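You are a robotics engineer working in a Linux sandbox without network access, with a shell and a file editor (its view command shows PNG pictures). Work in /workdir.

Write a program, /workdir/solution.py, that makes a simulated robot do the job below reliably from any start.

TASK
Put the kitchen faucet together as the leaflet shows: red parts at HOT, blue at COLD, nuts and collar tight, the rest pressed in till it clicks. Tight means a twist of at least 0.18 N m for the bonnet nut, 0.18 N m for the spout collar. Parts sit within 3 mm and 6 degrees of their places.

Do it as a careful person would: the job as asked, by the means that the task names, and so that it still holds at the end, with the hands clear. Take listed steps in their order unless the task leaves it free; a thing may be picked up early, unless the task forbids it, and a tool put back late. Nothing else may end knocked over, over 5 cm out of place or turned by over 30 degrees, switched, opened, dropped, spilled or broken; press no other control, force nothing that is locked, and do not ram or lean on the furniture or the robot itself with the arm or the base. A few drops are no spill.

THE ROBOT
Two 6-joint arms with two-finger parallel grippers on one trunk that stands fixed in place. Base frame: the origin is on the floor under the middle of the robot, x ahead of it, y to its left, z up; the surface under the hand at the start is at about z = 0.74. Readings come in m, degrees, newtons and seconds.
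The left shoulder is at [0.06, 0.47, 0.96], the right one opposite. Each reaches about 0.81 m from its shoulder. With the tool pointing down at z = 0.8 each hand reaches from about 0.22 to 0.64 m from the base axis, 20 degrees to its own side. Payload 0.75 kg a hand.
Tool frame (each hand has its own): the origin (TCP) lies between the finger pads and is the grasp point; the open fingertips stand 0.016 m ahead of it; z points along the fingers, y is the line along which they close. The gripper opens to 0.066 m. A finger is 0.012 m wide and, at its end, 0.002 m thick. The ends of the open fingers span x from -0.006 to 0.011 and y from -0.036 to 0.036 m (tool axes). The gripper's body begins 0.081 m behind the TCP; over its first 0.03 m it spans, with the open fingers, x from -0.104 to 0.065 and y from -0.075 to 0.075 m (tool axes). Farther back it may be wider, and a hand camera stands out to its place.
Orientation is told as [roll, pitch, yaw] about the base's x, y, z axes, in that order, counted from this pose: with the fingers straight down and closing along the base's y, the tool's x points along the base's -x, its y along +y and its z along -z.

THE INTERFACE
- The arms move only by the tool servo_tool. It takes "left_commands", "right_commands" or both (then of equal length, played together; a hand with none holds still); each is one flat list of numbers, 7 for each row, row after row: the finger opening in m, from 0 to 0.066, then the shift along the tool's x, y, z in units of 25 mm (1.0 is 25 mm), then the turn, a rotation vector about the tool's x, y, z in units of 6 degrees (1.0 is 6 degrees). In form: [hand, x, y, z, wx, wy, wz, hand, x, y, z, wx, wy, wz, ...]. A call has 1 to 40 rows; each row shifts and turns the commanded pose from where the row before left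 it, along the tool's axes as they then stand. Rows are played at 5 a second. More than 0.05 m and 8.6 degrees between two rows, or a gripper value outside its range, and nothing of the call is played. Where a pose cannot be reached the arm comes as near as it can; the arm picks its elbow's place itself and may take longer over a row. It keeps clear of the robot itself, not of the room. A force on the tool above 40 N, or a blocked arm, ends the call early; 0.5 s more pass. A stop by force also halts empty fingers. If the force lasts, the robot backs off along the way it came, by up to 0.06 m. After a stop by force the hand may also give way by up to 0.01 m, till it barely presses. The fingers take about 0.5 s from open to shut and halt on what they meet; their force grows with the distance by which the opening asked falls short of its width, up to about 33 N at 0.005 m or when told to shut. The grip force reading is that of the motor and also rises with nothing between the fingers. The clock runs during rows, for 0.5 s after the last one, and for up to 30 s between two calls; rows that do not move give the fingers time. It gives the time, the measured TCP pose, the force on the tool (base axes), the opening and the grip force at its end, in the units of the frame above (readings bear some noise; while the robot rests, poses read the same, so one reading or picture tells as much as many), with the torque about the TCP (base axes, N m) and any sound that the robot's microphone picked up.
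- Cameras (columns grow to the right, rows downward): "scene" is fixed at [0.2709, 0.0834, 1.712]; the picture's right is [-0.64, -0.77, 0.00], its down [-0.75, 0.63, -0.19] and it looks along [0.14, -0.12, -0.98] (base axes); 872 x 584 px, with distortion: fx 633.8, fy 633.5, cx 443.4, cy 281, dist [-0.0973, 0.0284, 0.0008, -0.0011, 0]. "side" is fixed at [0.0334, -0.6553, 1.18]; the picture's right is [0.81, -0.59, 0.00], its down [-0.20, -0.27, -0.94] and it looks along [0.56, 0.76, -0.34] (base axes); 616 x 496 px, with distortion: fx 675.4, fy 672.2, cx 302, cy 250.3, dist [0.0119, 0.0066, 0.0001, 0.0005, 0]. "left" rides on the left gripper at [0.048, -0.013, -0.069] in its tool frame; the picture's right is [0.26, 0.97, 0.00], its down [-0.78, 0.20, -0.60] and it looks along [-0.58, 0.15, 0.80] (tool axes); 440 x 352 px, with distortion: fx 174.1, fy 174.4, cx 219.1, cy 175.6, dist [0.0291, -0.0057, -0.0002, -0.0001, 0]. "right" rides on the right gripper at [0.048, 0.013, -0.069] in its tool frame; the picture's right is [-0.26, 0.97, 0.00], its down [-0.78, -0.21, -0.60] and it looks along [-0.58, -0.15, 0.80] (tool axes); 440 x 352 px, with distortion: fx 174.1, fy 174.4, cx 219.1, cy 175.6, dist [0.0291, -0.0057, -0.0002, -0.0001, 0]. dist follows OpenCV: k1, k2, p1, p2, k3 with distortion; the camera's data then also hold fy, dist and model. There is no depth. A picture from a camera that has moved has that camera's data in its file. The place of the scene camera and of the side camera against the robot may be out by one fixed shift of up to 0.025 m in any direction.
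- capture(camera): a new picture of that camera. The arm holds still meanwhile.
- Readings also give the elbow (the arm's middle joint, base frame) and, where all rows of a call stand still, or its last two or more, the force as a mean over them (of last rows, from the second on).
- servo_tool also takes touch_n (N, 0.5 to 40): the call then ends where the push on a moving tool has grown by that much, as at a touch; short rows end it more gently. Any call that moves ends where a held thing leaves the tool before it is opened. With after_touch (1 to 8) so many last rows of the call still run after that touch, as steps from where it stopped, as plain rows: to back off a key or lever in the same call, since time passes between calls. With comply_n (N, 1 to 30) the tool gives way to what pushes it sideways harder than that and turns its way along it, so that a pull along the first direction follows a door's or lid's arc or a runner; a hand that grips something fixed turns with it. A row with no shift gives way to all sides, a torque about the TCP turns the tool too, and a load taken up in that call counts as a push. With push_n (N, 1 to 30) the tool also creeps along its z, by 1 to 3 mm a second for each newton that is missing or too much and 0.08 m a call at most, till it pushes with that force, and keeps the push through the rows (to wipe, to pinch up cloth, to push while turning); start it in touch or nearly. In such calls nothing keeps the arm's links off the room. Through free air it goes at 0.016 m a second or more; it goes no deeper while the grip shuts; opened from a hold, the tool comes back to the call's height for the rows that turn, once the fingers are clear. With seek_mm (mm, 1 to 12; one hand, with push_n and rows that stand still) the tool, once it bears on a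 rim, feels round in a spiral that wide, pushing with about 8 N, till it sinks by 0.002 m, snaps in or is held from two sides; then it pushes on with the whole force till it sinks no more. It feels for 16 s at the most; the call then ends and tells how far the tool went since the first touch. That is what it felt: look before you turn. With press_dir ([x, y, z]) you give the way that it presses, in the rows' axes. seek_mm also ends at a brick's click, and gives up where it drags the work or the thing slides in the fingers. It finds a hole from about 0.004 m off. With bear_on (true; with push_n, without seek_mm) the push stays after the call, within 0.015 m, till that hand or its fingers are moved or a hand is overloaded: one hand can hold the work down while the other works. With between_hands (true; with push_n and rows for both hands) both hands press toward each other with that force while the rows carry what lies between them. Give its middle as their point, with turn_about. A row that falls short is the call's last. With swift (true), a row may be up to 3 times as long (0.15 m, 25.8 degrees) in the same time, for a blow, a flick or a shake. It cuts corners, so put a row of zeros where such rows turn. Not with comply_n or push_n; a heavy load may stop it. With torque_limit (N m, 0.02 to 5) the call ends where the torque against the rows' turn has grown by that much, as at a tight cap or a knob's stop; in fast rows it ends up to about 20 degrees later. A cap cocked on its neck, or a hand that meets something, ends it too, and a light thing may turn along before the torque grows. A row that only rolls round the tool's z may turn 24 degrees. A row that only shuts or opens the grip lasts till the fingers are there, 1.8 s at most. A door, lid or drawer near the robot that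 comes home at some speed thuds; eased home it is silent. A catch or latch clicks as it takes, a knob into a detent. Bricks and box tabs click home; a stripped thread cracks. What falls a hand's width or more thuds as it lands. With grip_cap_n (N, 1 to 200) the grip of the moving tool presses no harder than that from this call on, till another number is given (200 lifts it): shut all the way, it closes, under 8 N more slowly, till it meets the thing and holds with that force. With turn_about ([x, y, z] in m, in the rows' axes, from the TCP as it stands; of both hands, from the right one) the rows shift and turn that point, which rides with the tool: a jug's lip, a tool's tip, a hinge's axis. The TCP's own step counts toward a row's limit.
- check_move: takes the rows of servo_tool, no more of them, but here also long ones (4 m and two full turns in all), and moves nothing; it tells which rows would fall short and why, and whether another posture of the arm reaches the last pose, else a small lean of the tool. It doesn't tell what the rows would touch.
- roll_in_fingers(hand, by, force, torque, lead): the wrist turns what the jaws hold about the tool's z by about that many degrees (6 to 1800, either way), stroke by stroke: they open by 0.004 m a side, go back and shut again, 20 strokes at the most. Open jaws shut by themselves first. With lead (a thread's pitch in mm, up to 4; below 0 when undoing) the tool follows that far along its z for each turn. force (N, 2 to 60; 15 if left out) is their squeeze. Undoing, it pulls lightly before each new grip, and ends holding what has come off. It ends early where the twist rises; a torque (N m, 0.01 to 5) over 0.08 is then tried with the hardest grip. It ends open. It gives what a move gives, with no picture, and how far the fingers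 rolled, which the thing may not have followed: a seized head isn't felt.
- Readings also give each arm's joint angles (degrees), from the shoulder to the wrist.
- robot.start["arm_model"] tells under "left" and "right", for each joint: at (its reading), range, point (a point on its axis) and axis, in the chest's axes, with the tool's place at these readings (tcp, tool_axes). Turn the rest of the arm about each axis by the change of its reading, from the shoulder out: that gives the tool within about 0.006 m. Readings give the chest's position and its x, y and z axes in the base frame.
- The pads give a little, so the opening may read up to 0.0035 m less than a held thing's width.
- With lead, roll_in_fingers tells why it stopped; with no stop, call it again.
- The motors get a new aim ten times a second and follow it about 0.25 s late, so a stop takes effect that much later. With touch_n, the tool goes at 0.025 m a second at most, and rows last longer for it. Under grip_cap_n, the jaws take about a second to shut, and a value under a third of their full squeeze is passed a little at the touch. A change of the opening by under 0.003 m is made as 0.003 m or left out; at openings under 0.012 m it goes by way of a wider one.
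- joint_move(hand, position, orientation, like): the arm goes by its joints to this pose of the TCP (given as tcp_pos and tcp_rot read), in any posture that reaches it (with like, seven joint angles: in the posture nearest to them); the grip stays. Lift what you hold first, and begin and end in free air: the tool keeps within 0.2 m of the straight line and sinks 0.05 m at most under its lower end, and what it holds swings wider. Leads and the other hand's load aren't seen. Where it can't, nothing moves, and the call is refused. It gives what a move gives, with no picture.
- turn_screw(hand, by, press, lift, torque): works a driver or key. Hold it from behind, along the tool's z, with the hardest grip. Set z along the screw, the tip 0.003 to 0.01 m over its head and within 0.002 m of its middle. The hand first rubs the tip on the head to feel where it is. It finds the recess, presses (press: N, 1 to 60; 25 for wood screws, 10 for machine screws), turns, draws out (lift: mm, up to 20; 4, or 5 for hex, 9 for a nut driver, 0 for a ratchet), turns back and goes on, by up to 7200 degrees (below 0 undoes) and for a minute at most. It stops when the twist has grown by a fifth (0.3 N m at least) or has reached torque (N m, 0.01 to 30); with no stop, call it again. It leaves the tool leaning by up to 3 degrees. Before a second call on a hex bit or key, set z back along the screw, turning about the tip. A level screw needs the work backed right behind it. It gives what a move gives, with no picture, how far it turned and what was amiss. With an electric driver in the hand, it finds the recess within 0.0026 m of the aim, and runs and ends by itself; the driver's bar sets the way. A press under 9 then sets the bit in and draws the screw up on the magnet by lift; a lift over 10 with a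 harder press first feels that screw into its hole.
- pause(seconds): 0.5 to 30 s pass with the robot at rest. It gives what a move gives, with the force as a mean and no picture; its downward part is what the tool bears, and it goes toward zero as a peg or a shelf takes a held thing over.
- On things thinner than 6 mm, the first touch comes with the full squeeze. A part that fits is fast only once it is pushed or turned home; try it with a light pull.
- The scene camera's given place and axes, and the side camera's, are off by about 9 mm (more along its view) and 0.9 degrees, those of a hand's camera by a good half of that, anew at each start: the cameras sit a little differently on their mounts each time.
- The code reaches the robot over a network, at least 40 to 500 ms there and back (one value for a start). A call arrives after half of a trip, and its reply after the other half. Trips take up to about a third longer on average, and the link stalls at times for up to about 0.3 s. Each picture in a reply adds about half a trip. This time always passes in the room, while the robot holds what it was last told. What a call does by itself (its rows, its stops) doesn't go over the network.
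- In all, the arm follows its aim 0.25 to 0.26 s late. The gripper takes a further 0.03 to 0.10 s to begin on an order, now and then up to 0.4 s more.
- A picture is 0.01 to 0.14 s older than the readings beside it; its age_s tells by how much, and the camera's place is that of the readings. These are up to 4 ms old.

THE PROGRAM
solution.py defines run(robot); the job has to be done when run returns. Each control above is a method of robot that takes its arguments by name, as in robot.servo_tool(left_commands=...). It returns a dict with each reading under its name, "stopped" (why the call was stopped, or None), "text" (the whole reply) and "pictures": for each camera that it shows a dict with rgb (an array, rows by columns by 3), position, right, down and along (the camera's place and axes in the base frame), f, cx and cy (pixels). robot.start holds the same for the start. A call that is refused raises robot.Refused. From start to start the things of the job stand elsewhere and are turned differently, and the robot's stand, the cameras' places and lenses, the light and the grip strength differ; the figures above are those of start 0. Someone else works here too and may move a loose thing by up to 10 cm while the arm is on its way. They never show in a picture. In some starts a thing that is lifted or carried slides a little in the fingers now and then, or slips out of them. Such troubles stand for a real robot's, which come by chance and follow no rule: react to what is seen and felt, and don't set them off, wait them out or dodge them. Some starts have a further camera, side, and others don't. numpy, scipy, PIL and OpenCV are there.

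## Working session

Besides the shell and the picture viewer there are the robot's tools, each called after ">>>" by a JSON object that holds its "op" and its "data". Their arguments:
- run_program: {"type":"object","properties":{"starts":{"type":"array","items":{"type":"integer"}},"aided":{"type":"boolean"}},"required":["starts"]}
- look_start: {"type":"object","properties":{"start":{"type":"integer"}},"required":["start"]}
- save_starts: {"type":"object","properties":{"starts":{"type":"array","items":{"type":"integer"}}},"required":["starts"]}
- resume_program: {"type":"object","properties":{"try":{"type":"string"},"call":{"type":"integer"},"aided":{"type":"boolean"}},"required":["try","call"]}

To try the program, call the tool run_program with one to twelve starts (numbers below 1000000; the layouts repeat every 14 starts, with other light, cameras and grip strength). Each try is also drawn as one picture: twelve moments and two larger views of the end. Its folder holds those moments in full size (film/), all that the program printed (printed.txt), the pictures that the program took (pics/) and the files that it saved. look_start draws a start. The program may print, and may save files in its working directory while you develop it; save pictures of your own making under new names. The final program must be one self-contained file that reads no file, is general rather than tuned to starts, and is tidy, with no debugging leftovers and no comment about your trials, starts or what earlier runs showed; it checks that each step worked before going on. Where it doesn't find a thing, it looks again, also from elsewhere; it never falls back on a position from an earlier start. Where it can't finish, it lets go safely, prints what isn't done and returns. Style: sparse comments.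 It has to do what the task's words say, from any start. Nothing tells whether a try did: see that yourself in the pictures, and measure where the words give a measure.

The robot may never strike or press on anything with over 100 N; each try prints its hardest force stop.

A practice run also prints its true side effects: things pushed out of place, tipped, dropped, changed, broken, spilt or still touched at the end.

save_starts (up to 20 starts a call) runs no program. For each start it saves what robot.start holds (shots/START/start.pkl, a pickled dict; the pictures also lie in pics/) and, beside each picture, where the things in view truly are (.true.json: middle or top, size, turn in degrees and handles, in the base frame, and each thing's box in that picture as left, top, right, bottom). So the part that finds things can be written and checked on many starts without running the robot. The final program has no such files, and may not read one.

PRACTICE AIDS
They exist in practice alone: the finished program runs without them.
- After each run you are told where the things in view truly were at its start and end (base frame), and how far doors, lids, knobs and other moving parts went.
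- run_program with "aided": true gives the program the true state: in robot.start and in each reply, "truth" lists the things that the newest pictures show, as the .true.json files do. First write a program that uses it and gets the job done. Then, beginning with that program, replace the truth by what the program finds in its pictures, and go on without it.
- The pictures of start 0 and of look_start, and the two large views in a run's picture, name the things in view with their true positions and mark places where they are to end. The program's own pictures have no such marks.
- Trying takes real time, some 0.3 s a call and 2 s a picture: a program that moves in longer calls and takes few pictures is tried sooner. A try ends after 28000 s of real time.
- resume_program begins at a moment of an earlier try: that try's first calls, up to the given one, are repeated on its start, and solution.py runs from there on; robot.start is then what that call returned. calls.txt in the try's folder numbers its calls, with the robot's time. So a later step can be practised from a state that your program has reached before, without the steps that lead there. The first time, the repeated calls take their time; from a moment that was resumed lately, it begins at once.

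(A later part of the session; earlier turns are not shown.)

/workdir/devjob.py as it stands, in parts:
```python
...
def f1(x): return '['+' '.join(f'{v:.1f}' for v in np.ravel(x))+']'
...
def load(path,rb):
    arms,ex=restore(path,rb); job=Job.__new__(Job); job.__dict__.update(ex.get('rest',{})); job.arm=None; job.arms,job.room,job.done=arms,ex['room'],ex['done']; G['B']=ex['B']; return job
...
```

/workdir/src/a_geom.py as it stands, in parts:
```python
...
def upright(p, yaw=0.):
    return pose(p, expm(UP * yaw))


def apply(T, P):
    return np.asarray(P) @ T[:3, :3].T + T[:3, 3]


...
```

```bash
cd /workdir && cat lib.py dev.py devjob.py ed.py o.sh t46.py t42.py tev.py; ls
```

```text
import glob as _g
for _f in sorted(_g.glob('/workdir/src/*.py')): exec(compile(open(_f).read(),_f,'exec'))
import pickle,sys,time
from mont import mont
np.set_printoptions(precision=2,suppress=True,linewidth=190)
S6=np.r_[[1000]*3,[1/DEG]*3]
def overlay(pic,L,s=2,gamma=.7,crop=None,mask=True):
    """L: list of (T model->camera, model, colour)"""
    im=cv2.resize((255*(np.clip(pic.rgb[...,::-1],0,255)/255.)**gamma).astype(np.uint8),None,fx=s,fy=s,interpolation=cv2.INTER_CUBIC)
    if mask:
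        cs=cv2.findContours(cv2.resize(1-pic.free,None,fx=s,fy=s,interpolation=cv2.INTER_NEAREST),cv2.RETR_LIST,cv2.CHAIN_APPROX_SIMPLE)[0]; cv2.drawContours(im,cs,-1,(255,128,0),1)
    for T,model,col in L:
        E=model(inv(T)[:3,3]); u,n,ok=pic.project(T,E)
        for p in u[ok]: cv2.circle(im,tuple(np.round(((p+.5)*s-.5)*16).astype(int).tolist()),12,col,-1,cv2.LINE_AA,4)
    if crop is not None: im=im[crop[1]*s:crop[3]*s,crop[0]*s:crop[2]*s]
    return im
from lib import *
import os,traceback
class Proxy:
    def __init__(s,robot): s._r=robot; s.start=robot.start; s.Refused=robot.Refused; s.n=0; s.log=[]; s.truth=robot.start.get('truth'); s.time=0
    def __getattr__(s,name):
        def f(**k):
            s.n+=1
            r=getattr(s._r,name)(**k)
            if r.get('truth'): s.truth=r['truth']
            s.time=r.get('time',s.time)
            s.log.append((s.n,name,k,{a:b for a,b in r.items() if a not in('pictures',)}))
            return r
        return f
LOG=[None]
def say(*a):
    if LOG[0] is None: LOG[0]=open('out.txt','w')
    print(*a,file=LOG[0],flush=True)
def extras(r): return {k:str(v)[:110] for k,v in r.items() if not k.startswith(('left_','right_','chest','text','truth','pictures','time','stops so','stopped in')) and 'joints allow' not in k and v is not None}
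def show(a,tag='',goal=None):
    T=a.tool; say(a.robot.n,f't{a.robot.time:.0f}',tag,a.side[0],'p',(T[:3,3]*1000).round(1) if goal is None else (a.miss(goal)*S6).round(1),'F',a.force.round(1),'M',a.torque.round(2),'w',round(a.width*1000,1),a.squeeze,'lag',np.degrees(a.q-a.aim).round(1),extras(a.reply) or '')
SHAPES={k:v for k,v in globals().items() if isinstance(v,(Part,Board))}
class P(pickle.Pickler):
    def persistent_id(s,o): return next((k for k,v in SHAPES.items() if v is o),None)
class U(pickle.Unpickler):
    def persistent_load(s,k): return SHAPES[k]
    def find_class(s,m,n):
        if n in('Proxy','Robot') or m=='__main__': return type('Stub',(),{})
        return super().find_class(m,n)
def checkpoint(name,arms,**extra):
    rb=arms[0].robot
    P(open(f'ck_{name}.pkl','wb')).dump((rb.n,[{k:v for k,v in a.__dict__.items() if k!='robot'} for a in arms],extra)); say('CHECKPOINT',name,rb.n)
def restore(path,rb):
    n,ds,extra=U(open(path,'rb')).load(); rb.n=n; arms=[]
    for d in ds: a=Arm.__new__(Arm); a.__dict__.update(d); a.robot=rb; arms.append(a); a.__dict__.setdefault('load',np.zeros(6))
    return arms,extra
SHOTS=[]
def keep(pic,a,tag,**k): SHOTS.append(dict(tag=tag,side=a.side if a else None,pic=slim(pic),tool=a.tool if a else None,eye=a.eye if a else None,w=a.width if a else None,truth=a.robot.truth if a else None,**k))
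def slim(pic): d=dict(pic.__dict__); d.pop('known',0); d['rgb']=d['rgb'].astype(np.float16); d['free']=d['free'].copy(); return d
def fat(d): p=Picture.__new__(Picture); p.__dict__.update(d); p.rgb=p.rgb.astype(np.float32); return p
def shots(run):
    S=pickle.load(open(f'/workdir/runs/{run}/shots.pkl','rb'))
    for s in S: s['pic']=fat(s['pic'])
    return S
def harness(f):
    def run(robot):
        rb=Proxy(robot); LOG[0]=None; SHOTS.clear()
        try: f(rb)
        except Exception: say(traceback.format_exc()); print(traceback.format_exc()[-600:])
        finally: pickle.dump(SHOTS,open('shots.pkl','wb')); pickle.dump(rb.log,open('log.pkl','wb'))
    return run
from dev import *
import json,functools
from PIL import Image
NAMES={'red valve cartridge':RED_CARTRIDGE,'blue valve cartridge':BLUE_CARTRIDGE,'red index button':RED_BUTTON,'blue index button':BLUE_BUTTON,'bonnet nut':NUT,'spout collar':COLLAR,'cross handle':HANDLE,'spout bushing':BUSHING,'spout board':SPOUT_BOARD,'cartridge board':CARTRIDGE_BOARD,'gooseneck spout':SPOUT}
G=dict(job=None,rb=None,B=None,pics=[],depth=0)
def true_base(arms):
    l,r=[apply(pose(a.errors[:3])@a.base,a.points[1]) for a in arms]; d=l-r
    return upright((l+r)/2*[1,1,0],np.arctan2(d[1],d[0])-np.pi/2)@pose([-.06,0,0])
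def f1(x): return '['+' '.join(f'{v:.1f}' for v in np.ravel(x))+']'
def yawof(T): return np.degrees(logm(T[:3,:3])[2])
def tiltof(T): return np.degrees(np.arccos(np.clip(T[2,2],-1,1)))
def tru(shape,p):
    rb=G['rb']; B=G['B'] if G['B'] is not None else true_base(G['job'].arms)
    c=[t for t in rb.truth or [] if NAMES.get(t['name']) is shape]
    if not c: return ''
    pos=lambda t:apply(B@upright([*t['centre'][:2],t['foot_top_z'][0]],(t['yaw']+90)*DEG),[.0565*(shape is SPOUT),0,0])
    t=min(c,key=lambda t:norm(pos(t)-p))
    return f"| true-est {f1((pos(t)-p)*1000)} yaw {t['yaw']+90:.0f} tilt {t['tilt']}"
def log(*a): rb=G['rb']; say(rb.n,f't{rb.time:.0f}',*a)
def state(a): return f"{a.side[0]} F{f1(a.force)} Mz {a.torque[2]:.2f} w {a.width*1000:.1f}"
def partstate(a):
    T=a.tool@a.held; port=min((HOT,MIDDLE,COLD),key=lambda c:norm((T[:3,3]-c)[:2]))+PORT_TOP*UP
    return f"foot{f1((T[:3,3]-port)*1000)} tilt{f1(np.degrees(T[:2,2]))}"+(f" yaw {yawof(T):.1f}" if a.thing.shape.period else '')
def hook(cls,name,after=None,before=None):
    f=getattr(cls,name)
    @functools.wraps(f)
    def g(*a,**k):
        if G['rb'] is None: return f(*a,**k)
        c=before(*a,**k) if before else None
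        r=f(*a,**k)
        if after: after(r,c,*a,**k)
        return r
    setattr(cls,name,g)
def note(pic,L):
    if G['pics']: G['pics'][-1]['L']+=L
def a_look(pic,c,a): G['pics'].append(dict(n=G['rb'].n,side=a.side,T=pic.T,eye=a.eye,w=a.width,L=[],tag='',q=a.q,held=a.held if a.thing else None)); 
hook(Arm,'look',a_look)
def a_reg(ok,T0,a,pic,model=None):
    G['pics'][-1]['T']=pic.T; G['pics'][-1]['ok']=ok; G['reg']='reg'+(f1((untwist(inv(T0)@pic.T)*S6)[:3]) if ok else '-')
hook(Arm,'register',a_reg,lambda a,pic,model=None:pic.T)
def shname(s): return next(k for k,v in SHAPES.items() if v is s)
def mark(tag,*L):
    P=G['pics'][-1]; P['tag']=tag; P['L']+=[(shname(s),T) for s,T in L]
_fu=fit_upright
def b_loc(job,a,th,wide=False): G['fits']=[]; return th.T
def a_loc(d,T0,job,a,th,wide=False):
    f=next(f for f in G['fits'] if f.T is th.T); mark('locate',(th.shape,th.T))
    log('  locate',G['reg'],f'q {f.quality:.2f} s {f.support:.0f} alt',f1([10*g.quality for g in G['fits'] if norm(g.T[:3,3]-th.p)>.004]),'d',f1((untwist(inv(T0)@th.T)*S6)[[0,1,5]]),tru(th.shape,th.p))
import lib
def fit_upright_logged(*a):
    f=_fu(*a); G.setdefault('fits',[]).append(f); return f
lib.__dict__['fit_upright']=fit_upright_logged
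hook(Job,'locate',a_loc,b_loc)
def a_insp(f,h0,job,a,w=None):
    T=a.tool@a.held
    for P in G['pics'][-1-bool(w):]: P['tag']='inspect'; P['L'].append((shname(HELD_SPOUT if a.thing.shape is SPOUT else a.thing.shape),T))
    log('  inspect'+'-SLID'*(a.gripped is f.T),G['reg'],f'q {f.quality:.2f} s {f.support:.0f} d',f1((np.r_[apply(a.held,RECIPES[a.thing.shape].grip*UP)-apply(h0,RECIPES[a.thing.shape].grip*UP),logm(a.held[:3,:3]@h0[:3,:3].T)])*S6),f'w {a.width*1000:.1f}',partstate(a),tru(a.thing.shape,T[:3,3]))
hook(Job,'inspect',a_insp,lambda job,a,w=None:a.held)
def a_check(r,c,job,a,th,port): mark('check',(th.shape,th.T)); log('  CHECK',th.shape.name,G['reg'],f'rise {r[0]*1000:.1f} q {r[1]:.2f} yaw {yawof(th.T):.1f}',tru(th.shape,port+UP*(PORT_TOP+RECIPES[th.shape].home)))
hook(Job,'check',a_check)
def b_pick(job,a,th,g):
    T=th.T@g; log(' pick',a.side,th.shape.name,f1(th.p*1000),f'az {np.degrees(np.arctan2(-T[1,1]*0-T[0,1],T[1,1])):.0f} lean {np.degrees(np.arccos(-T[2,2])):.0f} strain {job.room.strain(a,T,RECIPES[th.shape].opening,[th]):.1f}')
hook(Job,'pick',None,b_pick)
hook(Job,'set_down',lambda r,c,job,a,s:log(' set down'),lambda job,a,s:log(' set_down',f1(s*1000)))
hook(Job,'berth',lambda r,c,*a,**k:G.__setitem__('berth',r))
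hook(Job,'strokes',lambda r,c,*a:log('  strokes',r[0].side,np.degrees(r[1]).round(),np.degrees(r[2][[0,-1]]).round()))
hook(Job,'recover',None,lambda job,t:log('TROUBLE',type(t).__name__,str(t)[:200]))
def a_follow(r,c,a,path,load=None,tip=None,**k):
    if load is not None and a.thing and norm((a.tool@a.held)[:2,3]*[1,0])<.01 and abs((a.tool@a.held)[1,3])<.12: log(f'   push {norm(a.load):.0f}',state(a),partstate(a),a.reply.get('heard') or '')
    elif load is not None and not a.thing and a.opening==0: G.setdefault('mz',[]).append(f"{a.torque[2]*100:.0f}"+(a.reply.get('heard') or '')); G['last']=state(a)
    elif G.get('mz'): log('   stroke',' '.join(G.pop('mz')),G['last'])
    elif a.reply.get('heard'): log('   heard',a.reply['heard'])
hook(Arm,'follow',a_follow)
hook(Arm,'grip',lambda r,c,a,o,**k:log('  grip',state(a),a.squeeze,a.reply.get('heard') or '') if o==0 and k.get('grip_cap_n')==200 else None)
def a_stock(r,c,room,pics):
    job=G['job']; rb=G['rb']
    log('stock',len(pics),'pics:',', '.join(f"{t.shape.name} {f1(t.p*1000)}" for t in room.things if not t.fitted))
    if G['B'] is not None and rb.truth:
        seen={(t['name'],tuple(t['centre'][:2])):t for l in rb.log[-36:] for t in l[-1].get('truth') or []}
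        log('TRUTH',', '.join(f"{t['name']} {f1(apply(G['B'],t['centre'])*1000)} t{t['tilt']}" for t in seen.values() if t['name'] in NAMES))
        G['stocks']=G.get('stocks',0)+1
        if G['stocks']>2: G['stocks']=0; raise G['rb'].Refused('dev: enough surveys')
    if G['B'] is None and rb.truth:
        B=true_base(job.arms); seen={(t['name'],tuple(t['centre'][:2])):t for l in rb.log[-40:] for t in l[-1].get('truth') or []}; P=[];Q=[]
        for t in seen.values():
            sh=NAMES.get(t['name'])
            for th in room.things:
                if th.shape is sh and isinstance(sh,Part) and sh is not SPOUT and norm((apply(B,t['centre'])-th.p)[:2])<.02: P.append(t['centre'][:2]); Q.append(th.p[:2])
        P,Q=np.array(P),np.array(Q); z=lambda X:(X-X.mean(0))@[1,1j]; ang=np.angle((z(Q)*z(P).conj()).sum()); R=expm(UP*ang); G['B']=pose(np.r_[Q.mean(0),0]-R@np.r_[P.mean(0),0],R); log('B',f1(G['B'][:3,3]*1000),np.degrees(ang).round(1))
hook(Room,'take_stock',a_stock)
def save(name):
    job=G['job']; rb=G['rb']
    P(open(f'ck_{name}.pkl','wb')).dump((rb.n,[{k:v for k,v in a.__dict__.items() if k!='robot'} for a in job.arms],dict(room=job.room,done=job.done,B=G['B'],rest={k:v for k,v in job.__dict__.items() if k not in('arms','room','done','arm')})))
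def b_build(job,shape,port): G['stocks']=0; save(job.done); log('STEP',job.done,shape.name,f'cpu {time.process_time():.0f}')
hook(Job,'build',None,b_build)
def load(path,rb):
    arms,ex=restore(path,rb); job=Job.__new__(Job); job.__dict__.update(ex.get('rest',{})); job.arm=None; job.arms,job.room,job.done=arms,ex['room'],ex['done']; G['B']=ex['B']; return job
def final():
    rb=G['rb']
    if not rb.truth: return
    T={}
    for c in('scene','left','right'):
        for t in rb.capture(camera=c).get('truth') or []: T[t['name'],tuple(t['centre'])]=t
    rb.truth=list(T.values()); bad=[]
    for sh,port in STEPS:
        s=tru(sh,port+UP*(PORT_TOP+RECIPES[sh].home)); say('FINAL',sh.name,s)
def dump():
    pickle.dump(G['pics'],open('pics.pkl','wb')); pickle.dump([(n,name,{a:b for a,b in k.items() if not a.endswith('commands')},r) for n,name,k,r in G['rb'].log],open('log.pkl','wb'))
def driver(ck=None,upto=len(STEPS),only=None):
    def run(robot):
        rb=Proxy(robot); LOG[0]=None; G.update(rb=rb,B=None,pics=[]); t0=time.process_time()
        try:
            if ck:
                job=G['job']=load(ck,rb)
                for a in job.arms: a.read(robot.start) if a.side+'_tcp_pos' in robot.start else None
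            else:
                job=G['job']=Job(rb); job.begin()
            try:
                for i in range(job.done,upto):
                    if only is None or i in only: job.build(*STEPS[i])
                    job.done+=1
                save(job.done)
            except (Trouble,robot.Refused) as t: log('GAVE UP',t); print('GAVE UP',t)
            job.leave(); final(); log('END done',job.done,f'cpu {time.process_time()-t0:.0f}'); print('done',job.done)
        except Exception: say(traceback.format_exc()); print(traceback.format_exc()[-500:])
        finally: dump()
    return run
def picture(run,d):
    f=d['file']; j=json.load(open(f+'.json')); j=j.get('camera',j); j['rgb']=np.array(Image.open(f+'.png').convert('RGB')); p=Picture(j); p.T=d['T']
    for h in gripper_hulls(d['w']): p.cover(apply(inv(d['eye']),h))
    return p

def pictures(run):
    import glob
    D=pickle.load(open(f'/workdir/runs/{run}/pics.pkl','rb'))
    F=sorted((f[:-5] for f in glob.glob(f'/workdir/runs/{run}/pics/*.json') if f.endswith(('left.json','right.json')) and not os.path.basename(f).startswith('000')),key=lambda f:int(os.path.basename(f).split('_')[0]))
    for d,f in zip(D,F): d['file']=f; assert f.endswith(d['side']),(d['n'],f)
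    return D
def sub(f,*pairs):
    s=open(f).read()
    for a,b in zip(pairs[::2],pairs[1::2]):
        assert s.count(a)==1,(f,a,s.count(a)); s=s.replace(a,b)
    open(f,'w').write(s)
def between(f,a,b,new):
    s=open(f).read(); assert s.count(a)==1,(a,s.count(a)); i=s.index(a); j=s.index(b,i+1) if b else len(s); open(f,'w').write(s[:i]+new+s[j:])
d=$(ls -d runs/* | tail -1); [ -n "$2" ] && d=runs/$2; echo $d; sed 's/  */ /g; s/\[ /[/g; s/ \]/]/g' $d/out.txt | tail -n +${1:-1} | cut -c1-${W:-260}
from devjob import *
class R: pass
run,ck=sys.argv[1],sys.argv[2]; ns=[int(x) for x in sys.argv[3].split(',')]
job=load(f'runs/{run}/ck_{ck}.pkl',R()); L=pickle.load(open(f'runs/{run}/log.pkl','rb'))
for n,name,k,r in L:
    if n in ns and 'left_joint angles' in r:
        print(n,name,str(r.get('stopped'))[:70],{a:b for a,b in r.items() if a not in('text','truth','stopped') and not a.startswith(('left','right','chest'))})
        for a in job.arms:
            a.read(r); T=a.tool; P=apply(T,gripper_points(a.width)); g=job.room.gaps(P); i=g.argmin()
            print('  ',a.side,f1(T[:3,3]*1000),'q',f1(np.degrees(a.q)),'F',f1(a.force),'gap',f1(g[i]*1000),'pt',f1(gripper_points(a.width)[i]*1000),'at',f1(P[i]*1000),'elbow',r[a.side+'_elbow'])
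from devjob import *
run=sys.argv[1]; ns=[int(x) for x in sys.argv[2].split(',')]; s=float(sys.argv[3]) if len(sys.argv)>3 else 2
crop=eval(sys.argv[4]) if len(sys.argv)>4 else None
D=pictures(run); ims=[]
for d in D:
    if d['n'] in ns:
        p=picture(run,d); L=[(inv(p.T)@T,SHAPES[k],(0,255,0)) for k,T in d['L']]
        im=overlay(p,L,int(s),crop=crop); cv2.putText(im,f"{d['n']} {d['tag']}",(5,15),0,.5,(0,255,255),1); ims.append(im)
mont(ims,cols=int(sys.argv[5]) if len(sys.argv)>5 else 2)
"""lists jumps in the true places that happen while no hand is near, and stops/sounds"""
import pickle,sys,numpy as np,glob
def events(run):
    L=pickle.load(open(f'{run}/log.pkl','rb')); last={}; tcp={}; w={}
    for n,name,k,r in L:
        for s in('left','right'):
            if s+'_tcp_pos' in r: tcp[s]=np.array(r[s+'_tcp_pos']); w[s]=r[s+'_width']
        if r.get('stopped') or (r.get('heard') and r['heard']!='snap'): print(' ',n,r.get('time'),'stopped:',str(r.get('stopped'))[:150],'heard:',r.get('heard'))
        cur={}
        for t in r.get('truth') or []: cur.setdefault(t['name'],[]).append(t)
        for nm,ts in cur.items():
            old=last.get(nm,[])
            if len(ts)>=len(old):
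                for t in ts:
                    if len(old)==len(ts) and len(tcp)==2:
                        o=min(old,key=lambda o:np.linalg.norm(np.subtract(o['centre'],t['centre'])))
                        d=np.subtract(t['centre'],o['centre']); near=min(np.linalg.norm(p-t['centre']) for p in tcp.values())
                        if np.linalg.norm(d)>.006 and near>(.1 if 'goose' in nm else .04): print(' ',n,r.get('time'),nm,o['centre'],'->',t['centre'],'tilt',t['tilt'],'yaw',o['yaw'],t['yaw'],f'near {near:.2f}')
                last[nm]=ts
for run in sorted(glob.glob('/workdir/runs/'+sys.argv[1]+'*')):
    try: print(run.split('/')[-1]); events(run)
    except Exception as e: print('  ',repr(e)[:80])
__pycache__
axes006.pkl
cams010.pkl
dev.py
devjob.py
e1.py
ed.py
exp.py
fr.pkl
lg.py
lib.py
mont.py
o.sh
old
pics
plot.py
probeA.pkl
runs
sh.py
shots
solution.py
src
start0
t31.py
t32.py
t33.py
t34.py
t35.py
t36.py
t37.py
t38.py
t40.py
t41.py
t42.py
t43.py
t44.py
t45.py
t46.py
tev.py
util.py
v
```

```bash
cd /workdir && cat > t47.py <<'E'
from devjob import *
class R: pass
job=load('runs/027_start41/ck_7.pkl',R()); a=job.arms[0]
print('joint points in tool frame',apply(inv(a.rest),a.points)*1000); print(np.degrees(a.limits).T)
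import glob
for f in sorted(glob.glob('shots/*/pics/*scene.true.json'),key=lambda f:int(f.split('/')[1]))[:16]:
    J=json.load(open(f)); J=J if isinstance(J,list) else J.get('things',J)
    by={}
    for t in J: by.setdefault(t['name'],[]).append(t)
    s=f.split('/')[1]+' '
    for b,names in (('spout board',['gooseneck spout','spout bushing']),('cartridge board',['red valve cartridge','blue valve cartridge','red index button','blue index button'])):
        if b not in by: continue
        B=by[b][0]; T=upright(B['centre'],(B['yaw']+90)*DEG); s+=f"| {f1(np.array(B['centre'][:2])*1000)} y{B['yaw']+90:.0f}"
        for n in names:
            if n in by: t=by[n][0]; s+=f" {np.round(apply(inv(T),t['centre'])[:2]*1000).astype(int)}"+(f"y{t['yaw']-B['yaw']:.0f}" if 'goose' in n else '')
    print(s)
E
python t47.py; W=330 sh o.sh 1 027_start50 | grep -E "stock|TRUTH|TROUBLE" | head -12
```

```text
joint points in tool frame [[ 262.21  321.82  110.63]
 [ 262.81  322.63   62.65]
 [ 188.8   232.23 -219.97]
 [  62.87   77.38 -206.45]
 [  -0.14    0.   -199.75]
 [  -0.03    0.02  -95.02]]
[[-171. -100.    6. -171. -101. -171.]
 [ 171.   66.  174.  171.  122.  171.]]
0 | [499.0 -232.0] y-1 [19 17]y0 [-76 -16]| [493.0 232.0] y28 [-73  -1] [-17  -1] [33  0] [78 -1]
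1 | [480.0 -240.0] y4 [19 18]y0 [-75 -16]| [477.0 250.0] y-8 [-72   0] [-17   0] [33  0] [78  0]
2 | [504.0 -223.0] y-7 [18 18]y0 [-77 -15]| [492.0 251.0] y1 [-72  -1] [-17  -1] [32 -1] [77  0]
3 | [477.0 -215.0] y8 [19 18]y0 [-76 -16]| [478.0 242.0] y18 [-72  -1] [-17   0] [33  0] [78  0]
4 | [471.0 -253.0] y13 [19 18]y0 [-76 -15]| [499.0 260.0] y-2 [-72   0] [-17   0] [33  0] [77  0]
5 | [473.0 -231.0] y2 [18 17]y0 [-77 -17]| [471.0 238.0] y6 [-72   0] [-18   0] [32  0] [77  0]
6 | [516.0 -259.0] y21 [19 18]y0 [-76 -16]| [496.0 242.0] y-6 [-72  -1] [-17   0] [33 -1] [78  0]
7 | [477.0 -234.0] y-7 [18 18]y0 [-77 -15]| [487.0 260.0] y-12 [-73   0] [-17   0] [33  1] [77  1]
8 | [422.0 -260.0] y-2 [18 18]y0 [-76 -17]| [487.0 281.0] y1 [-72   0] [-17   0] [33  0] [78  1]
9 | [474.0 -213.0] y5 [19 17]y0 [-76 -16]| [488.0 254.0] y-2 [-72   0] [-18   0] [32 -1] [77  0]
10 | [529.0 -236.0] y2 [18 18]y0 [-77 -16]| [503.0 246.0] y7 [-72   0] [-17   0] [33  0] [78  1]
11 | [428.0 -259.0] y2 [19 17]y0 [-76 -16]| [473.0 237.0] y-3 [-73  -1] [-18   0] [32  0] [77  0]
12 | [512.0 -219.0] y5 [19 17]y0 [-76 -16]| [478.0 232.0] y-4 [-72   0] [-17   0] [33 -1] [78 -1]
13 | [525.0 -246.0] y11 [19 19]y0 [-76 -15]| [424.0 280.0] y-1 [-73   0] [-18   0] [32  0] [77 -1]
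32 | [471.0 -253.0] y13 [19 18]y0 [-76 -15]
42 | [499.0 -232.0] y-1 [19 17]y0 [-76 -16]| [493.0 232.0] y28 [-73  -1] [-17  -1] [33  0] [78 -1]
39 t84 stock 16 pics: cartridge board [-22.0 281.0 740.6], spout board [-87.5 -260.4 740.6], spout [20.7 334.2 742.0], bonnet nut [-220.0 46.4 740.2], bonnet nut [-160.2 187.5 740.4], spout collar [-114.2 118.5 740.4], cross handle [-93.6 13.0 740.3], cross handle [-202.0 -61.2 740.3], spout bushing [-164.9 -273.8 764.0], red ca
601 t1084 TROUBLE Lost the spout is out of reach
635 t1163 stock 16 pics: cartridge board [-21.1 281.6 740.2], spout board [-88.6 -261.5 740.2], spout [-13.0 -244.0 741.9], cross handle [-93.5 13.1 740.0], cross handle [-202.2 -61.2 740.3], red button [10.6 282.2 752.9], blue button [56.2 283.6 753.0]
635 t1163 TRUTH red valve cartridge [0.3 101.7 838.0] t0, blue valve cartridge [0.2 -102.3 838.0] t0, spout bushing [0.2 -1.3 829.0] t0, bonnet nut [0.3 100.7 834.0] t0, bonnet nut [0.2 -102.3 834.0] t0, cross handle [-93.7 12.8 756.0] t0, cross handle [-202.8 -61.2 756.0] t0, red index button [11.4 281.7 760.0] t0, blue index b
814 t1468 TROUBLE Trouble no free way for the left hand to [-0.17 0.01 0.79]
815 t1475 TROUBLE Trouble no free way for the left hand to [-0.17 0.01 0.79]
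816 t1481 TROUBLE Trouble no free way for the left hand to [-0.17 0.01 0.79]
817 t1487 TROUBLE Trouble no free way for the left hand to [-0.17 0.01 0.79]
818 t1493 TROUBLE Trouble no free way for the left hand to [-0.17 0.01 0.79]
819 t1499 TROUBLE Trouble no free way for the left hand to [-0.17 0.01 0.79]
```

```bash
cd /workdir && W=170 sh o.sh 1 027_start44 | awk '/STEP 3/,/STEP 4/' | head -70
```

```text
171 t319 STEP 3 spout collar cpu 74
171 t319 pick right spout collar [-190.4 37.8 740.4] az 60 lean 35 strain 0.8
173 t326 locate reg[0.3 -0.1 0.1] q 0.83 s 72 alt [1.4 2.7 1.9] d [-0.8 0.4 0.0] | true-est [0.9 -0.4 -0.4] yaw -15 tilt 0
175 t328 locate reg- q 0.80 s 69 alt [] d [-0.4 0.1 -0.0] | true-est [1.3 -0.5 -0.4] yaw -15 tilt 0
177 t331 locate reg- q 0.70 s 60 alt [] d [-0.4 -0.3 -0.0] | true-est [1.7 -0.2 -0.4] yaw -15 tilt 0
178 t332 grip r F[-2.1 -4.2 2.1] Mz -0.05 w 37.4 33.0 
181 t336 inspect reg- q 0.69 s 47 d [-0.6 0.1 0.3 -0.0 -0.0 0.0] w 37.4 foot[-193.5 39.6 -56.6] tilt[0.0 0.0] | true-est [1.2 -0.8 -0.4] yaw -9 tilt 0
183 t341 inspect reg[-0.0 0.4 -0.3] q 0.68 s 47 d [0.3 -0.1 -0.3 -0.1 0.1 0.0] w 37.4 foot[-4.1 -1.7 24.0] tilt[0.1 0.2] | true-est [1.8 0.6 -0.0] yaw -24 tilt 0
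186 t344 inspect reg[0.1 0.1 0.0] q 0.64 s 44 d [0.1 0.0 -0.1 0.1 -0.1 -0.0] w 37.4 foot[-0.1 0.4 12.7] tilt[0.1 -0.1] | true-est [1.8 0.5 -0.7] yaw -24 tilt 0
187 t346 push 0 r F[1.5 -0.4 2.7] Mz 0.05 w 37.4 foot[1.7 -1.4 4.4] tilt[-0.3 0.3] 
188 t348 push 0 r F[-1.6 -2.3 6.5] Mz 0.07 w 37.4 foot[2.5 -0.1 0.6] tilt[-0.7 -0.2] 
189 t349 push 4 r F[1.2 0.5 9.6] Mz 0.02 w 37.4 foot[2.7 0.0 0.8] tilt[-0.8 -0.2] 
190 t351 push 0 r F[2.6 2.4 4.7] Mz 0.00 w 37.4 foot[0.0 -0.0 -1.1] tilt[0.2 0.1] 
191 t352 push 0 r F[7.3 7.6 -2.3] Mz -0.09 w 37.4 foot[0.0 -0.0 -1.2] tilt[0.1 0.1] 
192 t354 push 0 r F[1.1 1.6 -5.7] Mz 0.06 w 37.4 foot[0.3 -0.4 12.1] tilt[0.0 0.2] 
193 t354 inspect reg[0.2 0.1 -0.2] q 0.60 s 41 d [-0.5 -0.0 0.4 0.1 0.4 -0.1] w 37.4 foot[0.5 0.0 12.3] tilt[0.2 0.5] | true-est [1.1 -0.1 -1.3] yaw -24 tilt 1
198 t359 inspect reg[0.1 -0.1 0.1] q 0.57 s 39 d [0.0 0.0 0.0 -0.0 0.0 -0.0] w 37.4 foot[0.0 -0.3 12.9] tilt[0.2 0.7] | true-est [0.6 0.3 -0.9] yaw -24 tilt 2
199 t361 push 0 r F[0.4 0.7 2.8] Mz 0.00 w 37.4 foot[-0.2 1.9 3.2] tilt[0.1 0.1] 
200 t363 push 0 r F[1.5 2.2 6.9] Mz 0.03 w 37.4 foot[2.2 3.7 0.3] tilt[-0.5 -0.8] 
201 t364 push 4 r F[1.3 3.2 10.1] Mz 0.00 w 37.4 foot[2.2 3.6 0.3] tilt[-0.6 -0.8] 
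202 t366 push 0 r F[5.6 5.7 -3.9] Mz 0.05 w 37.4 foot[-0.3 0.5 -1.3] tilt[0.1 0.1] 
203 t367 push 0 r F[6.5 8.2 -2.3] Mz 0.00 w 37.4 foot[0.3 1.1 -1.0] tilt[0.1 -0.3] 
204 t369 push 0 r F[4.6 4.0 -4.3] Mz 0.03 w 37.4 foot[1.4 -0.5 12.9] tilt[-0.1 -0.0] 
205 t369 inspect reg[-0.2 0.0 -0.1] q 0.56 s 39 d [-0.2 -0.0 -1.3 0.1 -0.6 -0.0] w 37.4 foot[1.2 -1.0 14.1] tilt[-0.6 -0.4] | true-est [0.5 -0.0 -2.1] yaw -24 tilt 2
210 t374 inspect-SLID reg[-0.0 -0.2 0.1] q 0.64 s 46 d [-2.6 -0.1 4.9 -0.1 0.5 0.1] w 37.4 foot[2.8 1.1 9.0] tilt[-0.1 0.1] | true-est [-2.1 -3.1 0.0] yaw -24 tilt 2
216 t380 inspect reg[-0.1 0.3 0.1] q 0.63 s 46 d [0.2 -0.0 -0.2 0.1 0.1 -0.0] w 37.4 foot[-1.0 -1.7 11.8] tilt[0.3 0.2] | true-est [-2.3 -3.3 0.2] yaw -24 tilt 2
217 t382 push 0 r F[1.0 0.5 4.3] Mz 0.07 w 37.4 foot[1.2 -1.2 8.5] tilt[-0.3 -0.2] 
218 t383 push 3 r F[0.0 -0.4 5.3] Mz -0.07 w 37.4 foot[1.0 -1.5 8.6] tilt[-0.2 -0.1] 
219 t384 push 6 r F[0.4 -0.2 9.1] Mz 0.08 w 37.4 foot[0.3 -2.1 8.5] tilt[-0.1 0.1] 
220 t386 push 0 r F[-3.0 -2.9 1.8] Mz 0.00 w 37.4 foot[0.2 -1.7 8.3] tilt[0.1 -0.1] 
221 t387 push 0 r F[0.3 0.2 -5.3] Mz 0.05 w 37.4 foot[0.3 -2.2 12.3] tilt[0.1 -0.1] 
222 t387 inspect reg[0.0 -0.3 0.0] q 0.60 s 44 d [-0.3 -0.0 0.1 -0.0 0.2 0.0] w 37.4 foot[0.4 -2.0 12.2] tilt[0.3 0.1] | true-est [-2.7 -3.0 0.8] yaw -24 tilt 0
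227 t392 inspect reg[0.1 -0.2 0.1] q 0.60 s 43 d [0.1 0.0 -0.1 0.0 -0.0 -0.0] w 37.4 foot[1.2 1.3 12.5] tilt[0.3 -0.3] | true-est [-2.6 -3.3 0.5] yaw -24 tilt 1
232 t397 inspect reg[-0.1 -0.3 -0.3] q 0.58 s 42 d [0.0 0.0 -0.0 -0.0 -0.0 0.0] w 37.4 foot[0.6 2.2 13.5] tilt[-0.0 -0.7] | true-est [-1.9 -3.3 0.5] yaw -24 tilt 1
237 t402 inspect reg[0.1 0.4 0.1] q 0.58 s 43 d [0.0 -0.0 -0.0 0.0 -0.0 -0.0] w 37.4 foot[0.7 0.8 12.3] tilt[-0.0 -0.1] | true-est [-2.0 -2.9 0.7] yaw -24 tilt 0
242 t407 inspect reg[-0.0 -0.0 0.1] q 0.60 s 44 d [-0.0 -0.0 0.1 0.0 0.1 0.0] w 37.4 foot[1.9 0.3 11.4] tilt[0.3 0.1] | true-est [-2.2 -2.4 0.6] yaw -24 tilt 0
243 t409 push 0 r F[1.7 1.7 1.9] Mz -0.03 w 37.4 foot[0.8 0.2 5.2] tilt[-0.3 -0.1] 
244 t411 push 0 r F[-8.2 -8.2 3.0] Mz 0.07 w 37.4 foot[1.7 2.0 -1.2] tilt[-0.3 -0.5] 
245 t412 push 4 r F[6.3 7.6 7.9] Mz 0.02 w 37.4 foot[2.0 1.9 -1.4] tilt[-0.5 -0.6] 
246 t414 push 0 r F[-3.3 -2.3 -0.1] Mz -0.08 w 37.4 foot[1.6 0.9 -1.3] tilt[-0.4 -0.1] 
247 t415 push 0 r F[-2.8 -3.3 0.8] Mz 0.01 w 37.4 foot[1.6 0.9 -1.3] tilt[-0.4 -0.1] 
248 t417 push 0 r F[-0.9 0.1 -5.3] Mz -0.06 w 37.4 foot[0.4 -0.2 14.6] tilt[-0.0 0.0] 
249 t417 inspect reg[-0.2 0.4 -0.2] q 0.57 s 41 d [0.1 0.0 -0.3 -0.0 -0.4 0.0] w 37.4 foot[0.3 -0.5 15.2] tilt[-0.3 -0.3] | true-est [-2.6 -2.5 0.8] yaw -23 tilt 1
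254 t422 inspect reg[0.0 -0.2 0.1] q 0.59 s 43 d [0.0 -0.0 -0.1 -0.0 0.0 0.0] w 37.4 foot[-1.0 1.3 12.5] tilt[-0.3 -0.2] | true-est [-2.3 -2.3 0.5] yaw -23 tilt 1
255 t424 push 0 r F[2.1 0.3 2.6] Mz 0.08 w 37.4 foot[-0.3 1.1 5.8] tilt[-0.2 -0.1] 
256 t425 push 3 r F[5.7 4.3 3.4] Mz -0.01 w 37.4 foot[-0.3 0.5 4.8] tilt[-0.3 -0.1] 
257 t427 push 0 r F[-1.4 -2.7 4.7] Mz 0.02 w 37.4 foot[0.2 1.7 -0.7] tilt[-0.4 -0.5] 
258 t428 push 4 r F[0.7 -0.1 7.5] Mz -0.03 w 37.4 foot[0.3 1.6 -0.7] tilt[-0.6 -0.3] 
259 t430 push 0 r F[2.8 2.4 2.8] Mz 0.07 w 37.4 foot[-0.3 1.4 -0.7] tilt[-0.2 -0.3] 
260 t431 push 0 r F[-0.5 -1.0 -2.1] Mz 0.05 w 37.4 foot[-0.4 1.4 -0.7] tilt[-0.1 -0.3] 
261 t433 push 0 r F[1.5 0.0 -5.4] Mz 0.00 w 37.4 foot[-0.6 1.0 13.3] tilt[0.1 -0.2] 
262 t433 inspect reg[-0.0 0.0 -0.1] q 0.62 s 44 d [0.1 -0.0 -0.1 0.0 -0.1 -0.0] w 37.4 foot[-0.7 0.8 13.4] tilt[0.0 -0.3] | true-est [-1.6 -2.9 0.6] yaw -24 tilt 1
267 t438 inspect reg[0.2 0.0 0.2] q 0.51 s 37 d [-0.1 0.0 0.2 -0.1 0.0 0.1] w 37.4 foot[0.1 -2.5 9.8] tilt[0.5 -0.1] | true-est [-2.5 -2.5 0.2] yaw -24 tilt 1
272 t443 inspect reg[-0.2 -0.6 -0.2] q 0.52 s 38 d [0.0 -0.0 -0.1 0.1 -0.0 -0.0] w 37.4 foot[-1.0 -2.2 10.5] tilt[0.3 0.1] | true-est [-2.3 -2.9 0.5] yaw -24 tilt 1
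274 t444 inspect reg[0.0 0.5 -0.0] q 0.55 s 40 d [0.0 -0.0 -0.1 0.1 -0.0 -0.0] w 37.4 foot[-0.3 -1.3 12.1] tilt[0.3 -0.1] | true-est [-2.1 -2.8 -0.1] yaw -24 tilt 1
275 t446 push 0 r F[0.6 0.4 2.1] Mz -0.03 w 37.4 foot[0.2 -0.1 5.4] tilt[0.0 -0.3] 
276 t448 push 0 r F[1.3 1.7 5.5] Mz 0.06 w 37.4 foot[1.8 0.3 -0.8] tilt[-0.4 -0.6] 
277 t450 push 4 r F[5.7 6.8 8.6] Mz 0.04 w 37.4 foot[2.1 0.2 -0.7] tilt[-0.6 -0.6] 
278 t451 push 0 r F[1.3 2.0 1.9] Mz 0.01 w 37.4 foot[1.3 -0.2 -0.7] tilt[-0.3 -0.5] 
279 t452 push 0 r F[3.4 2.6 -4.6] Mz 0.03 w 37.4 foot[0.5 -0.9 0.9] tilt[-0.4 -0.1] 
280 t454 push 0 r F[0.8 1.1 -4.9] Mz 0.07 w 37.4 foot[-1.0 -1.4 14.2] tilt[0.0 0.1] 
281 t454 inspect reg[-0.0 0.2 -0.2] q 0.61 s 44 d [0.0 0.0 -0.0 0.0 0.0 -0.0] w 37.4 foot[-1.1 -1.5 14.4] tilt[0.0 0.1] | true-est [-2.2 -2.5 0.6] yaw -23 tilt 1
287 t460 inspect reg[0.0 0.0 0.1] q 0.59 s 42 d [-0.0 -0.0 -0.0 -0.0 0.0 0.0] w 37.4 foot[1.1 1.5 12.0] tilt[-0.1 -0.0] | true-est [-1.4 -2.5 0.0] yaw -24 tilt 1
288 t462 push 0 r F[-3.2 -3.3 1.4] Mz 0.05 w 37.4 foot[0.7 1.1 3.9] tilt[-0.0 -0.1] 
289 t464 push 0 r F[0.4 1.3 3.0] Mz -0.03 w 37.4 foot[2.1 1.8 -1.4] tilt[-0.3 -0.3] 
290 t466 push 4 r F[-0.4 -0.5 6.4] Mz -0.03 w 37.4 foot[2.3 1.8 -1.7] tilt[-0.3 -0.4] 
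291 t467 push 0 r F[0.4 0.2 1.8] Mz 0.09 w 37.4 foot[2.1 1.5 -1.4] tilt[-0.2 -0.2] 
292 t468 push 0 r F[8.1 8.3 -3.7] Mz -0.06 w 37.4 foot[0.3 1.6 -0.8] tilt[0.1 -0.2] 
293 t470 push 0 r F[-0.7 -1.7 -5.7] Mz 0.02 w 37.4 foot[0.7 1.3 14.4] tilt[0.1 -0.0] 
294 t470 inspect reg[-0.1 0.0 -0.1] q 0.60 s 44 d [0.0 0.0 -0.0 -0.0 -0.1 0.0] w 37.4 foot[0.7 1.2 14.4] tilt[0.1 -0.0] | true-est [-2.0 -2.3 0.6] yaw -24 tilt 1
```

```bash
cd /workdir && W=170 sh o.sh 1 027_start44 | awk '/STEP 3/,/STEP 4/' | tail -n +71 | head -50; W=170 sh o.sh 1 027_start44 | grep -E "CHECK|FINAL" | head -22
```

```text
299 t475 inspect reg[0.2 -0.2 0.1] q 0.53 s 38 d [-0.1 0.0 0.1 -0.0 0.0 0.0] w 37.4 foot[-2.7 1.8 11.8] tilt[0.4 0.1] | true-est [-1.6 -2.8 0.2] yaw -23 tilt 1
304 t480 inspect reg[0.1 -0.3 0.1] q 0.55 s 40 d [-0.0 -0.0 0.1 -0.0 0.0 0.0] w 37.4 foot[-0.5 0.1 11.4] tilt[0.4 0.1] | true-est [-1.8 -2.1 0.6] yaw -24 tilt 1
309 t485 inspect reg[-0.2 0.1 0.0] q 0.54 s 39 d [-0.0 0.0 0.0 -0.0 -0.0 0.0] w 37.4 foot[-2.1 -0.1 11.1] tilt[0.6 0.3] | true-est [-2.2 -3.0 0.9] yaw -24 tilt 0
314 t490 inspect reg[0.0 0.1 -0.1] q 0.53 s 39 d [0.0 -0.0 -0.1 0.0 -0.0 -0.0] w 37.4 foot[-1.7 1.3 12.0] tilt[0.4 0.0] | true-est [-1.7 -2.4 -0.0] yaw -24 tilt 1
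319 t496 push 0 r F[1.3 1.1 1.6] Mz 0.07 w 37.4 foot[-0.1 1.2 6.9] tilt[-0.2 -0.2] 
320 t497 push 3 r F[4.8 4.9 1.8] Mz -0.07 w 37.4 foot[-0.6 0.3 5.0] tilt[-0.2 -0.0] 
321 t499 push 0 r F[2.5 0.5 3.5] Mz 0.06 w 37.4 foot[-0.0 1.3 -0.6] tilt[-0.4 -0.3] 
322 t500 push 4 r F[0.7 1.1 7.5] Mz -0.05 w 37.4 foot[0.1 1.2 -0.6] tilt[-0.4 -0.3] 
323 t502 push 0 r F[3.7 2.0 1.7] Mz 0.04 w 37.4 foot[-0.5 0.8 -0.6] tilt[-0.3 0.0] 
324 t503 push 0 r F[4.6 2.7 -3.0] Mz 0.04 w 37.4 foot[-0.5 0.5 -0.5] tilt[-0.2 0.0] 
325 t505 push 0 r F[1.7 2.3 -5.3] Mz -0.05 w 37.4 foot[-1.1 0.9 14.8] tilt[-0.1 -0.1] 
325 t505 TROUBLE Trouble the spout collar won't go in
326 t507 push 0 r F[0.3 0.8 -5.7] Mz -0.03 w 37.4 foot[-0.9 1.8 48.0] tilt[0.1 0.0] 
328 t509 inspect reg[-0.1 -0.2 0.3] q 0.64 s 47 d [0.1 -0.0 -0.2 0.0 -0.1 -0.0] w 37.4 foot[-1.6 1.8 26.0] tilt[-0.3 -0.0] | true-est [-1.7 -2.8 -0.0] yaw -23 tilt 1
332 t513 inspect reg[-0.1 0.3 -0.4] q 0.61 s 44 d [0.0 0.0 0.0 0.0 0.0 -0.0] w 37.4 foot[0.1 0.1 12.3] tilt[0.0 -0.1] | true-est [-1.5 -2.1 0.7] yaw -24 tilt 1
333 t515 push 0 r F[-0.8 -0.3 2.0] Mz -0.06 w 37.4 foot[0.4 -0.8 4.7] tilt[-0.0 0.0] 
334 t517 push 0 r F[-1.0 -0.9 5.5] Mz -0.08 w 37.4 foot[1.0 -0.1 -0.8] tilt[-0.4 -0.1] 
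335 t518 push 4 r F[1.7 1.7 6.6] Mz 0.00 w 37.4 foot[1.1 -0.2 -0.7] tilt[-0.2 -0.3] 
336 t520 push 0 r F[3.5 2.6 2.0] Mz -0.13 w 37.4 foot[1.0 -0.8 -1.0] tilt[-0.2 -0.0] 
337 t521 push 0 r F[-7.8 -8.0 -0.9] Mz -0.08 w 37.4 foot[0.5 -1.1 -0.5] tilt[0.1 0.2] 
338 t523 push 0 r F[5.5 5.8 -3.3] Mz 0.08 w 37.4 foot[0.6 -0.6 16.3] tilt[-0.1 -0.1] 
339 t523 inspect reg[0.2 -0.0 0.1] q 0.57 s 41 d [0.0 0.0 -0.0 -0.1 -0.1 0.0] w 37.4 foot[0.6 -0.2 16.3] tilt[-0.1 -0.3] | true-est [-1.9 -2.8 0.7] yaw -23 tilt 1
345 t529 inspect reg[-0.1 -0.2 -0.1] q 0.59 s 42 d [-0.0 0.0 0.0 0.0 0.0 -0.0] w 37.4 foot[-0.2 0.4 12.2] tilt[0.0 0.1] | true-est [-2.2 -2.5 0.8] yaw -24 tilt 1
346 t531 push 0 r F[1.4 2.0 3.0] Mz -0.02 w 37.4 foot[-0.3 0.3 7.3] tilt[-0.1 0.1] 
347 t532 push 3 r F[1.3 3.2 3.9] Mz -0.01 w 37.4 foot[-0.1 0.1 7.2] tilt[-0.1 0.1] 
348 t534 push 6 r F[5.1 6.5 4.6] Mz 0.06 w 37.4 foot[-1.1 -1.0 4.9] tilt[0.2 0.3] 
349 t535 push 0 r F[1.9 2.3 4.7] Mz -0.04 w 37.4 foot[0.9 0.6 -1.8] tilt[-0.2 -0.5] 
350 t537 push 4 r F[6.5 5.8 8.7] Mz 0.05 w 37.4 foot[1.0 0.4 -1.8] tilt[-0.5 -0.2] 
351 t538 push 0 r F[3.2 4.0 1.7] Mz -0.05 w 37.4 foot[0.5 0.2 -1.7] tilt[-0.4 -0.1] 
352 t539 push 0 r F[1.9 0.3 0.2] Mz 0.05 w 37.4 foot[0.7 0.1 -1.7] tilt[-0.0 -0.4] 
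353 t542 push 0 r F[1.1 -0.2 -6.0] Mz -0.04 w 37.4 foot[-0.8 -2.2 12.7] tilt[0.2 0.1] 
354 t542 inspect-SLID reg[0.2 0.1 0.2] q 0.66 s 47 d [-0.2 -0.0 0.2 0.1 -3.3 -0.0] w 37.4 foot[0.2 -1.0 12.8] tilt[-2.2 -2.3] | true-est [-2.5 -3.0 -0.8] yaw -24 tilt 3
359 t546 inspect reg[-0.1 -0.0 0.0] q 0.65 s 46 d [0.2 0.0 -0.3 -0.0 -0.1 0.0] w 37.4 foot[-1.0 -1.8 11.3] tilt[-1.3 -1.0] | true-est [-2.3 -2.3 -0.3] yaw -23 tilt 2
364 t551 inspect reg[-0.1 -0.2 -0.1] q 0.62 s 44 d [0.1 -0.0 -0.1 0.0 0.0 -0.0] w 37.4 foot[-1.1 -1.4 11.9] tilt[-0.4 -0.2] | true-est [-1.2 -2.7 0.1] yaw -23 tilt 1
365 t553 push 0 r F[-9.8 -8.2 0.5] Mz 0.11 w 37.4 foot[0.2 -0.8 6.8] tilt[-0.2 -0.3] 
366 t554 push 3 r F[-4.0 -3.1 3.3] Mz -0.08 w 37.4 foot[0.2 -1.1 6.8] tilt[-0.1 -0.2] 
367 t556 push 6 r F[4.1 5.4 5.6] Mz 0.03 w 37.4 foot[0.4 -1.4 7.0] tilt[0.0 -0.3] 
368 t557 push 10 r F[4.1 5.0 8.1] Mz -0.10 w 37.6 foot[-1.8 -3.7 3.6] tilt[0.5 0.2] 
369 t559 push 0 r F[-3.0 -2.7 1.6] Mz 0.04 w 37.4 foot[-1.4 -2.6 -6.5] tilt[0.3 0.3] 
370 t560 push 4 r F[-4.6 -5.6 5.3] Mz 0.01 w 37.4 foot[-1.5 -2.6 -6.6] tilt[0.2 0.4] 
371 t561 push 0 r F[1.1 2.6 6.8] Mz -0.01 w 37.2 foot[-1.4 -2.3 -6.8] tilt[0.3 0.1] 
373 t565 strokes left 28.0 [-16. -76.]
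383 t588 stroke 7 6 9 l F[-13.4 9.5 2.8] Mz 0.09 w 38.0
390 t599 stroke 10 6 12 l F[-9.5 7.1 2.5] Mz 0.12 w 40.3
396 t610 stroke 5 8 11 l F[-11.3 8.5 2.8] Mz 0.11 w 37.8
403 t622 stroke 8 7 9 l F[-14.5 11.4 0.9] Mz 0.09 w 39.7
409 t633 stroke 6 14 10 l F[-10.9 6.8 -0.6] Mz 0.10 w 40.1
415 t644 stroke 9 5 13 l F[-12.1 9.2 -0.7] Mz 0.13 w 37.6
421 t654 stroke 3 7 12 l F[-13.0 9.3 0.1] Mz 0.12 w 39.9
427 t665 stroke 12 9 14 l F[-11.0 8.4 -0.8] Mz 0.14 w 39.9
85 t176 CHECK spout bushing reg[-0.0 0.3 -0.1] rise 0.8 q 0.72 yaw 15.0 | true-est [0.7 -0.0 0.0] yaw 8 tilt 0
119 t227 CHECK red cartridge reg[0.1 0.0 -0.0] rise -0.3 q 0.52 yaw -0.1 | true-est [0.6 -0.6 0.0] yaw 0 tilt 0
171 t319 CHECK blue cartridge reg[0.0 0.2 -0.1] rise 0.1 q 0.69 yaw -89.9 | true-est [0.8 -0.4 0.0] yaw -89 tilt 0
493 t781 CHECK spout collar reg- rise 3.1 q 0.73 yaw 0.0 | true-est [0.7 -0.0 0.3] yaw -54 tilt 0
636 t1031 CHECK bonnet nut reg[0.1 -0.5 0.2] rise -0.0 q 0.63 yaw 0.0 | true-est [0.6 0.4 0.0] yaw -20 tilt 0
780 t1283 CHECK bonnet nut reg[0.4 -0.3 0.2] rise 0.2 q 0.67 yaw -0.0 | true-est [0.8 -0.4 0.0] yaw -42 tilt 0
869 t1398 CHECK spout reg[0.1 -0.0 0.0] rise -2.5 q 0.68 yaw 1.0 | true-est [2.2 -0.0 0.0] yaw 0 tilt 0
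939 t1542 CHECK cross handle reg[-0.1 -0.1 -0.2] rise 0.2 q 0.69 yaw 2.8 | true-est [0.6 0.4 0.3] yaw 270 tilt 0
1005 t1633 CHECK cross handle reg[-0.1 0.2 -0.2] rise 0.0 q 0.67 yaw -2.5 | true-est [0.8 -0.4 0.3] yaw 0 tilt 0
1034 t1678 CHECK red button reg[0.1 0.0 -0.2] rise -1.2 q 0.91 yaw 0.0 | true-est [0.6 0.4 -0.3] yaw 1 tilt 0
1085 t1786 CHECK blue button reg[0.1 0.1 -0.3] rise -0.5 q 0.54 yaw -75.1 | true-est [0.8 -0.4 -0.3] yaw -74 tilt 0
FINAL spout bushing | true-est [0.7 -0.0 0.0] yaw 10 tilt 0
FINAL red cartridge | true-est [0.6 -0.6 0.0] yaw 0 tilt 0
FINAL blue cartridge | true-est [0.8 -0.4 0.0] yaw -90 tilt 0
FINAL spout collar | true-est [0.7 -0.0 0.3] yaw -54 tilt 0
FINAL bonnet nut | true-est [0.6 0.4 0.0] yaw -20 tilt 0
FINAL bonnet nut | true-est [0.8 -0.4 0.0] yaw -42 tilt 0
FINAL spout | true-est [3.2 -0.0 0.0] yaw -1 tilt 0
FINAL cross handle | true-est [0.6 0.4 0.3] yaw 270 tilt 0
FINAL cross handle | true-est [0.8 -0.4 0.3] yaw 0 tilt 0
FINAL red button | true-est [0.6 0.4 -0.3] yaw 1 tilt 0
FINAL blue button | true-est [0.8 -0.4 -0.3] yaw -74 tilt 0
```

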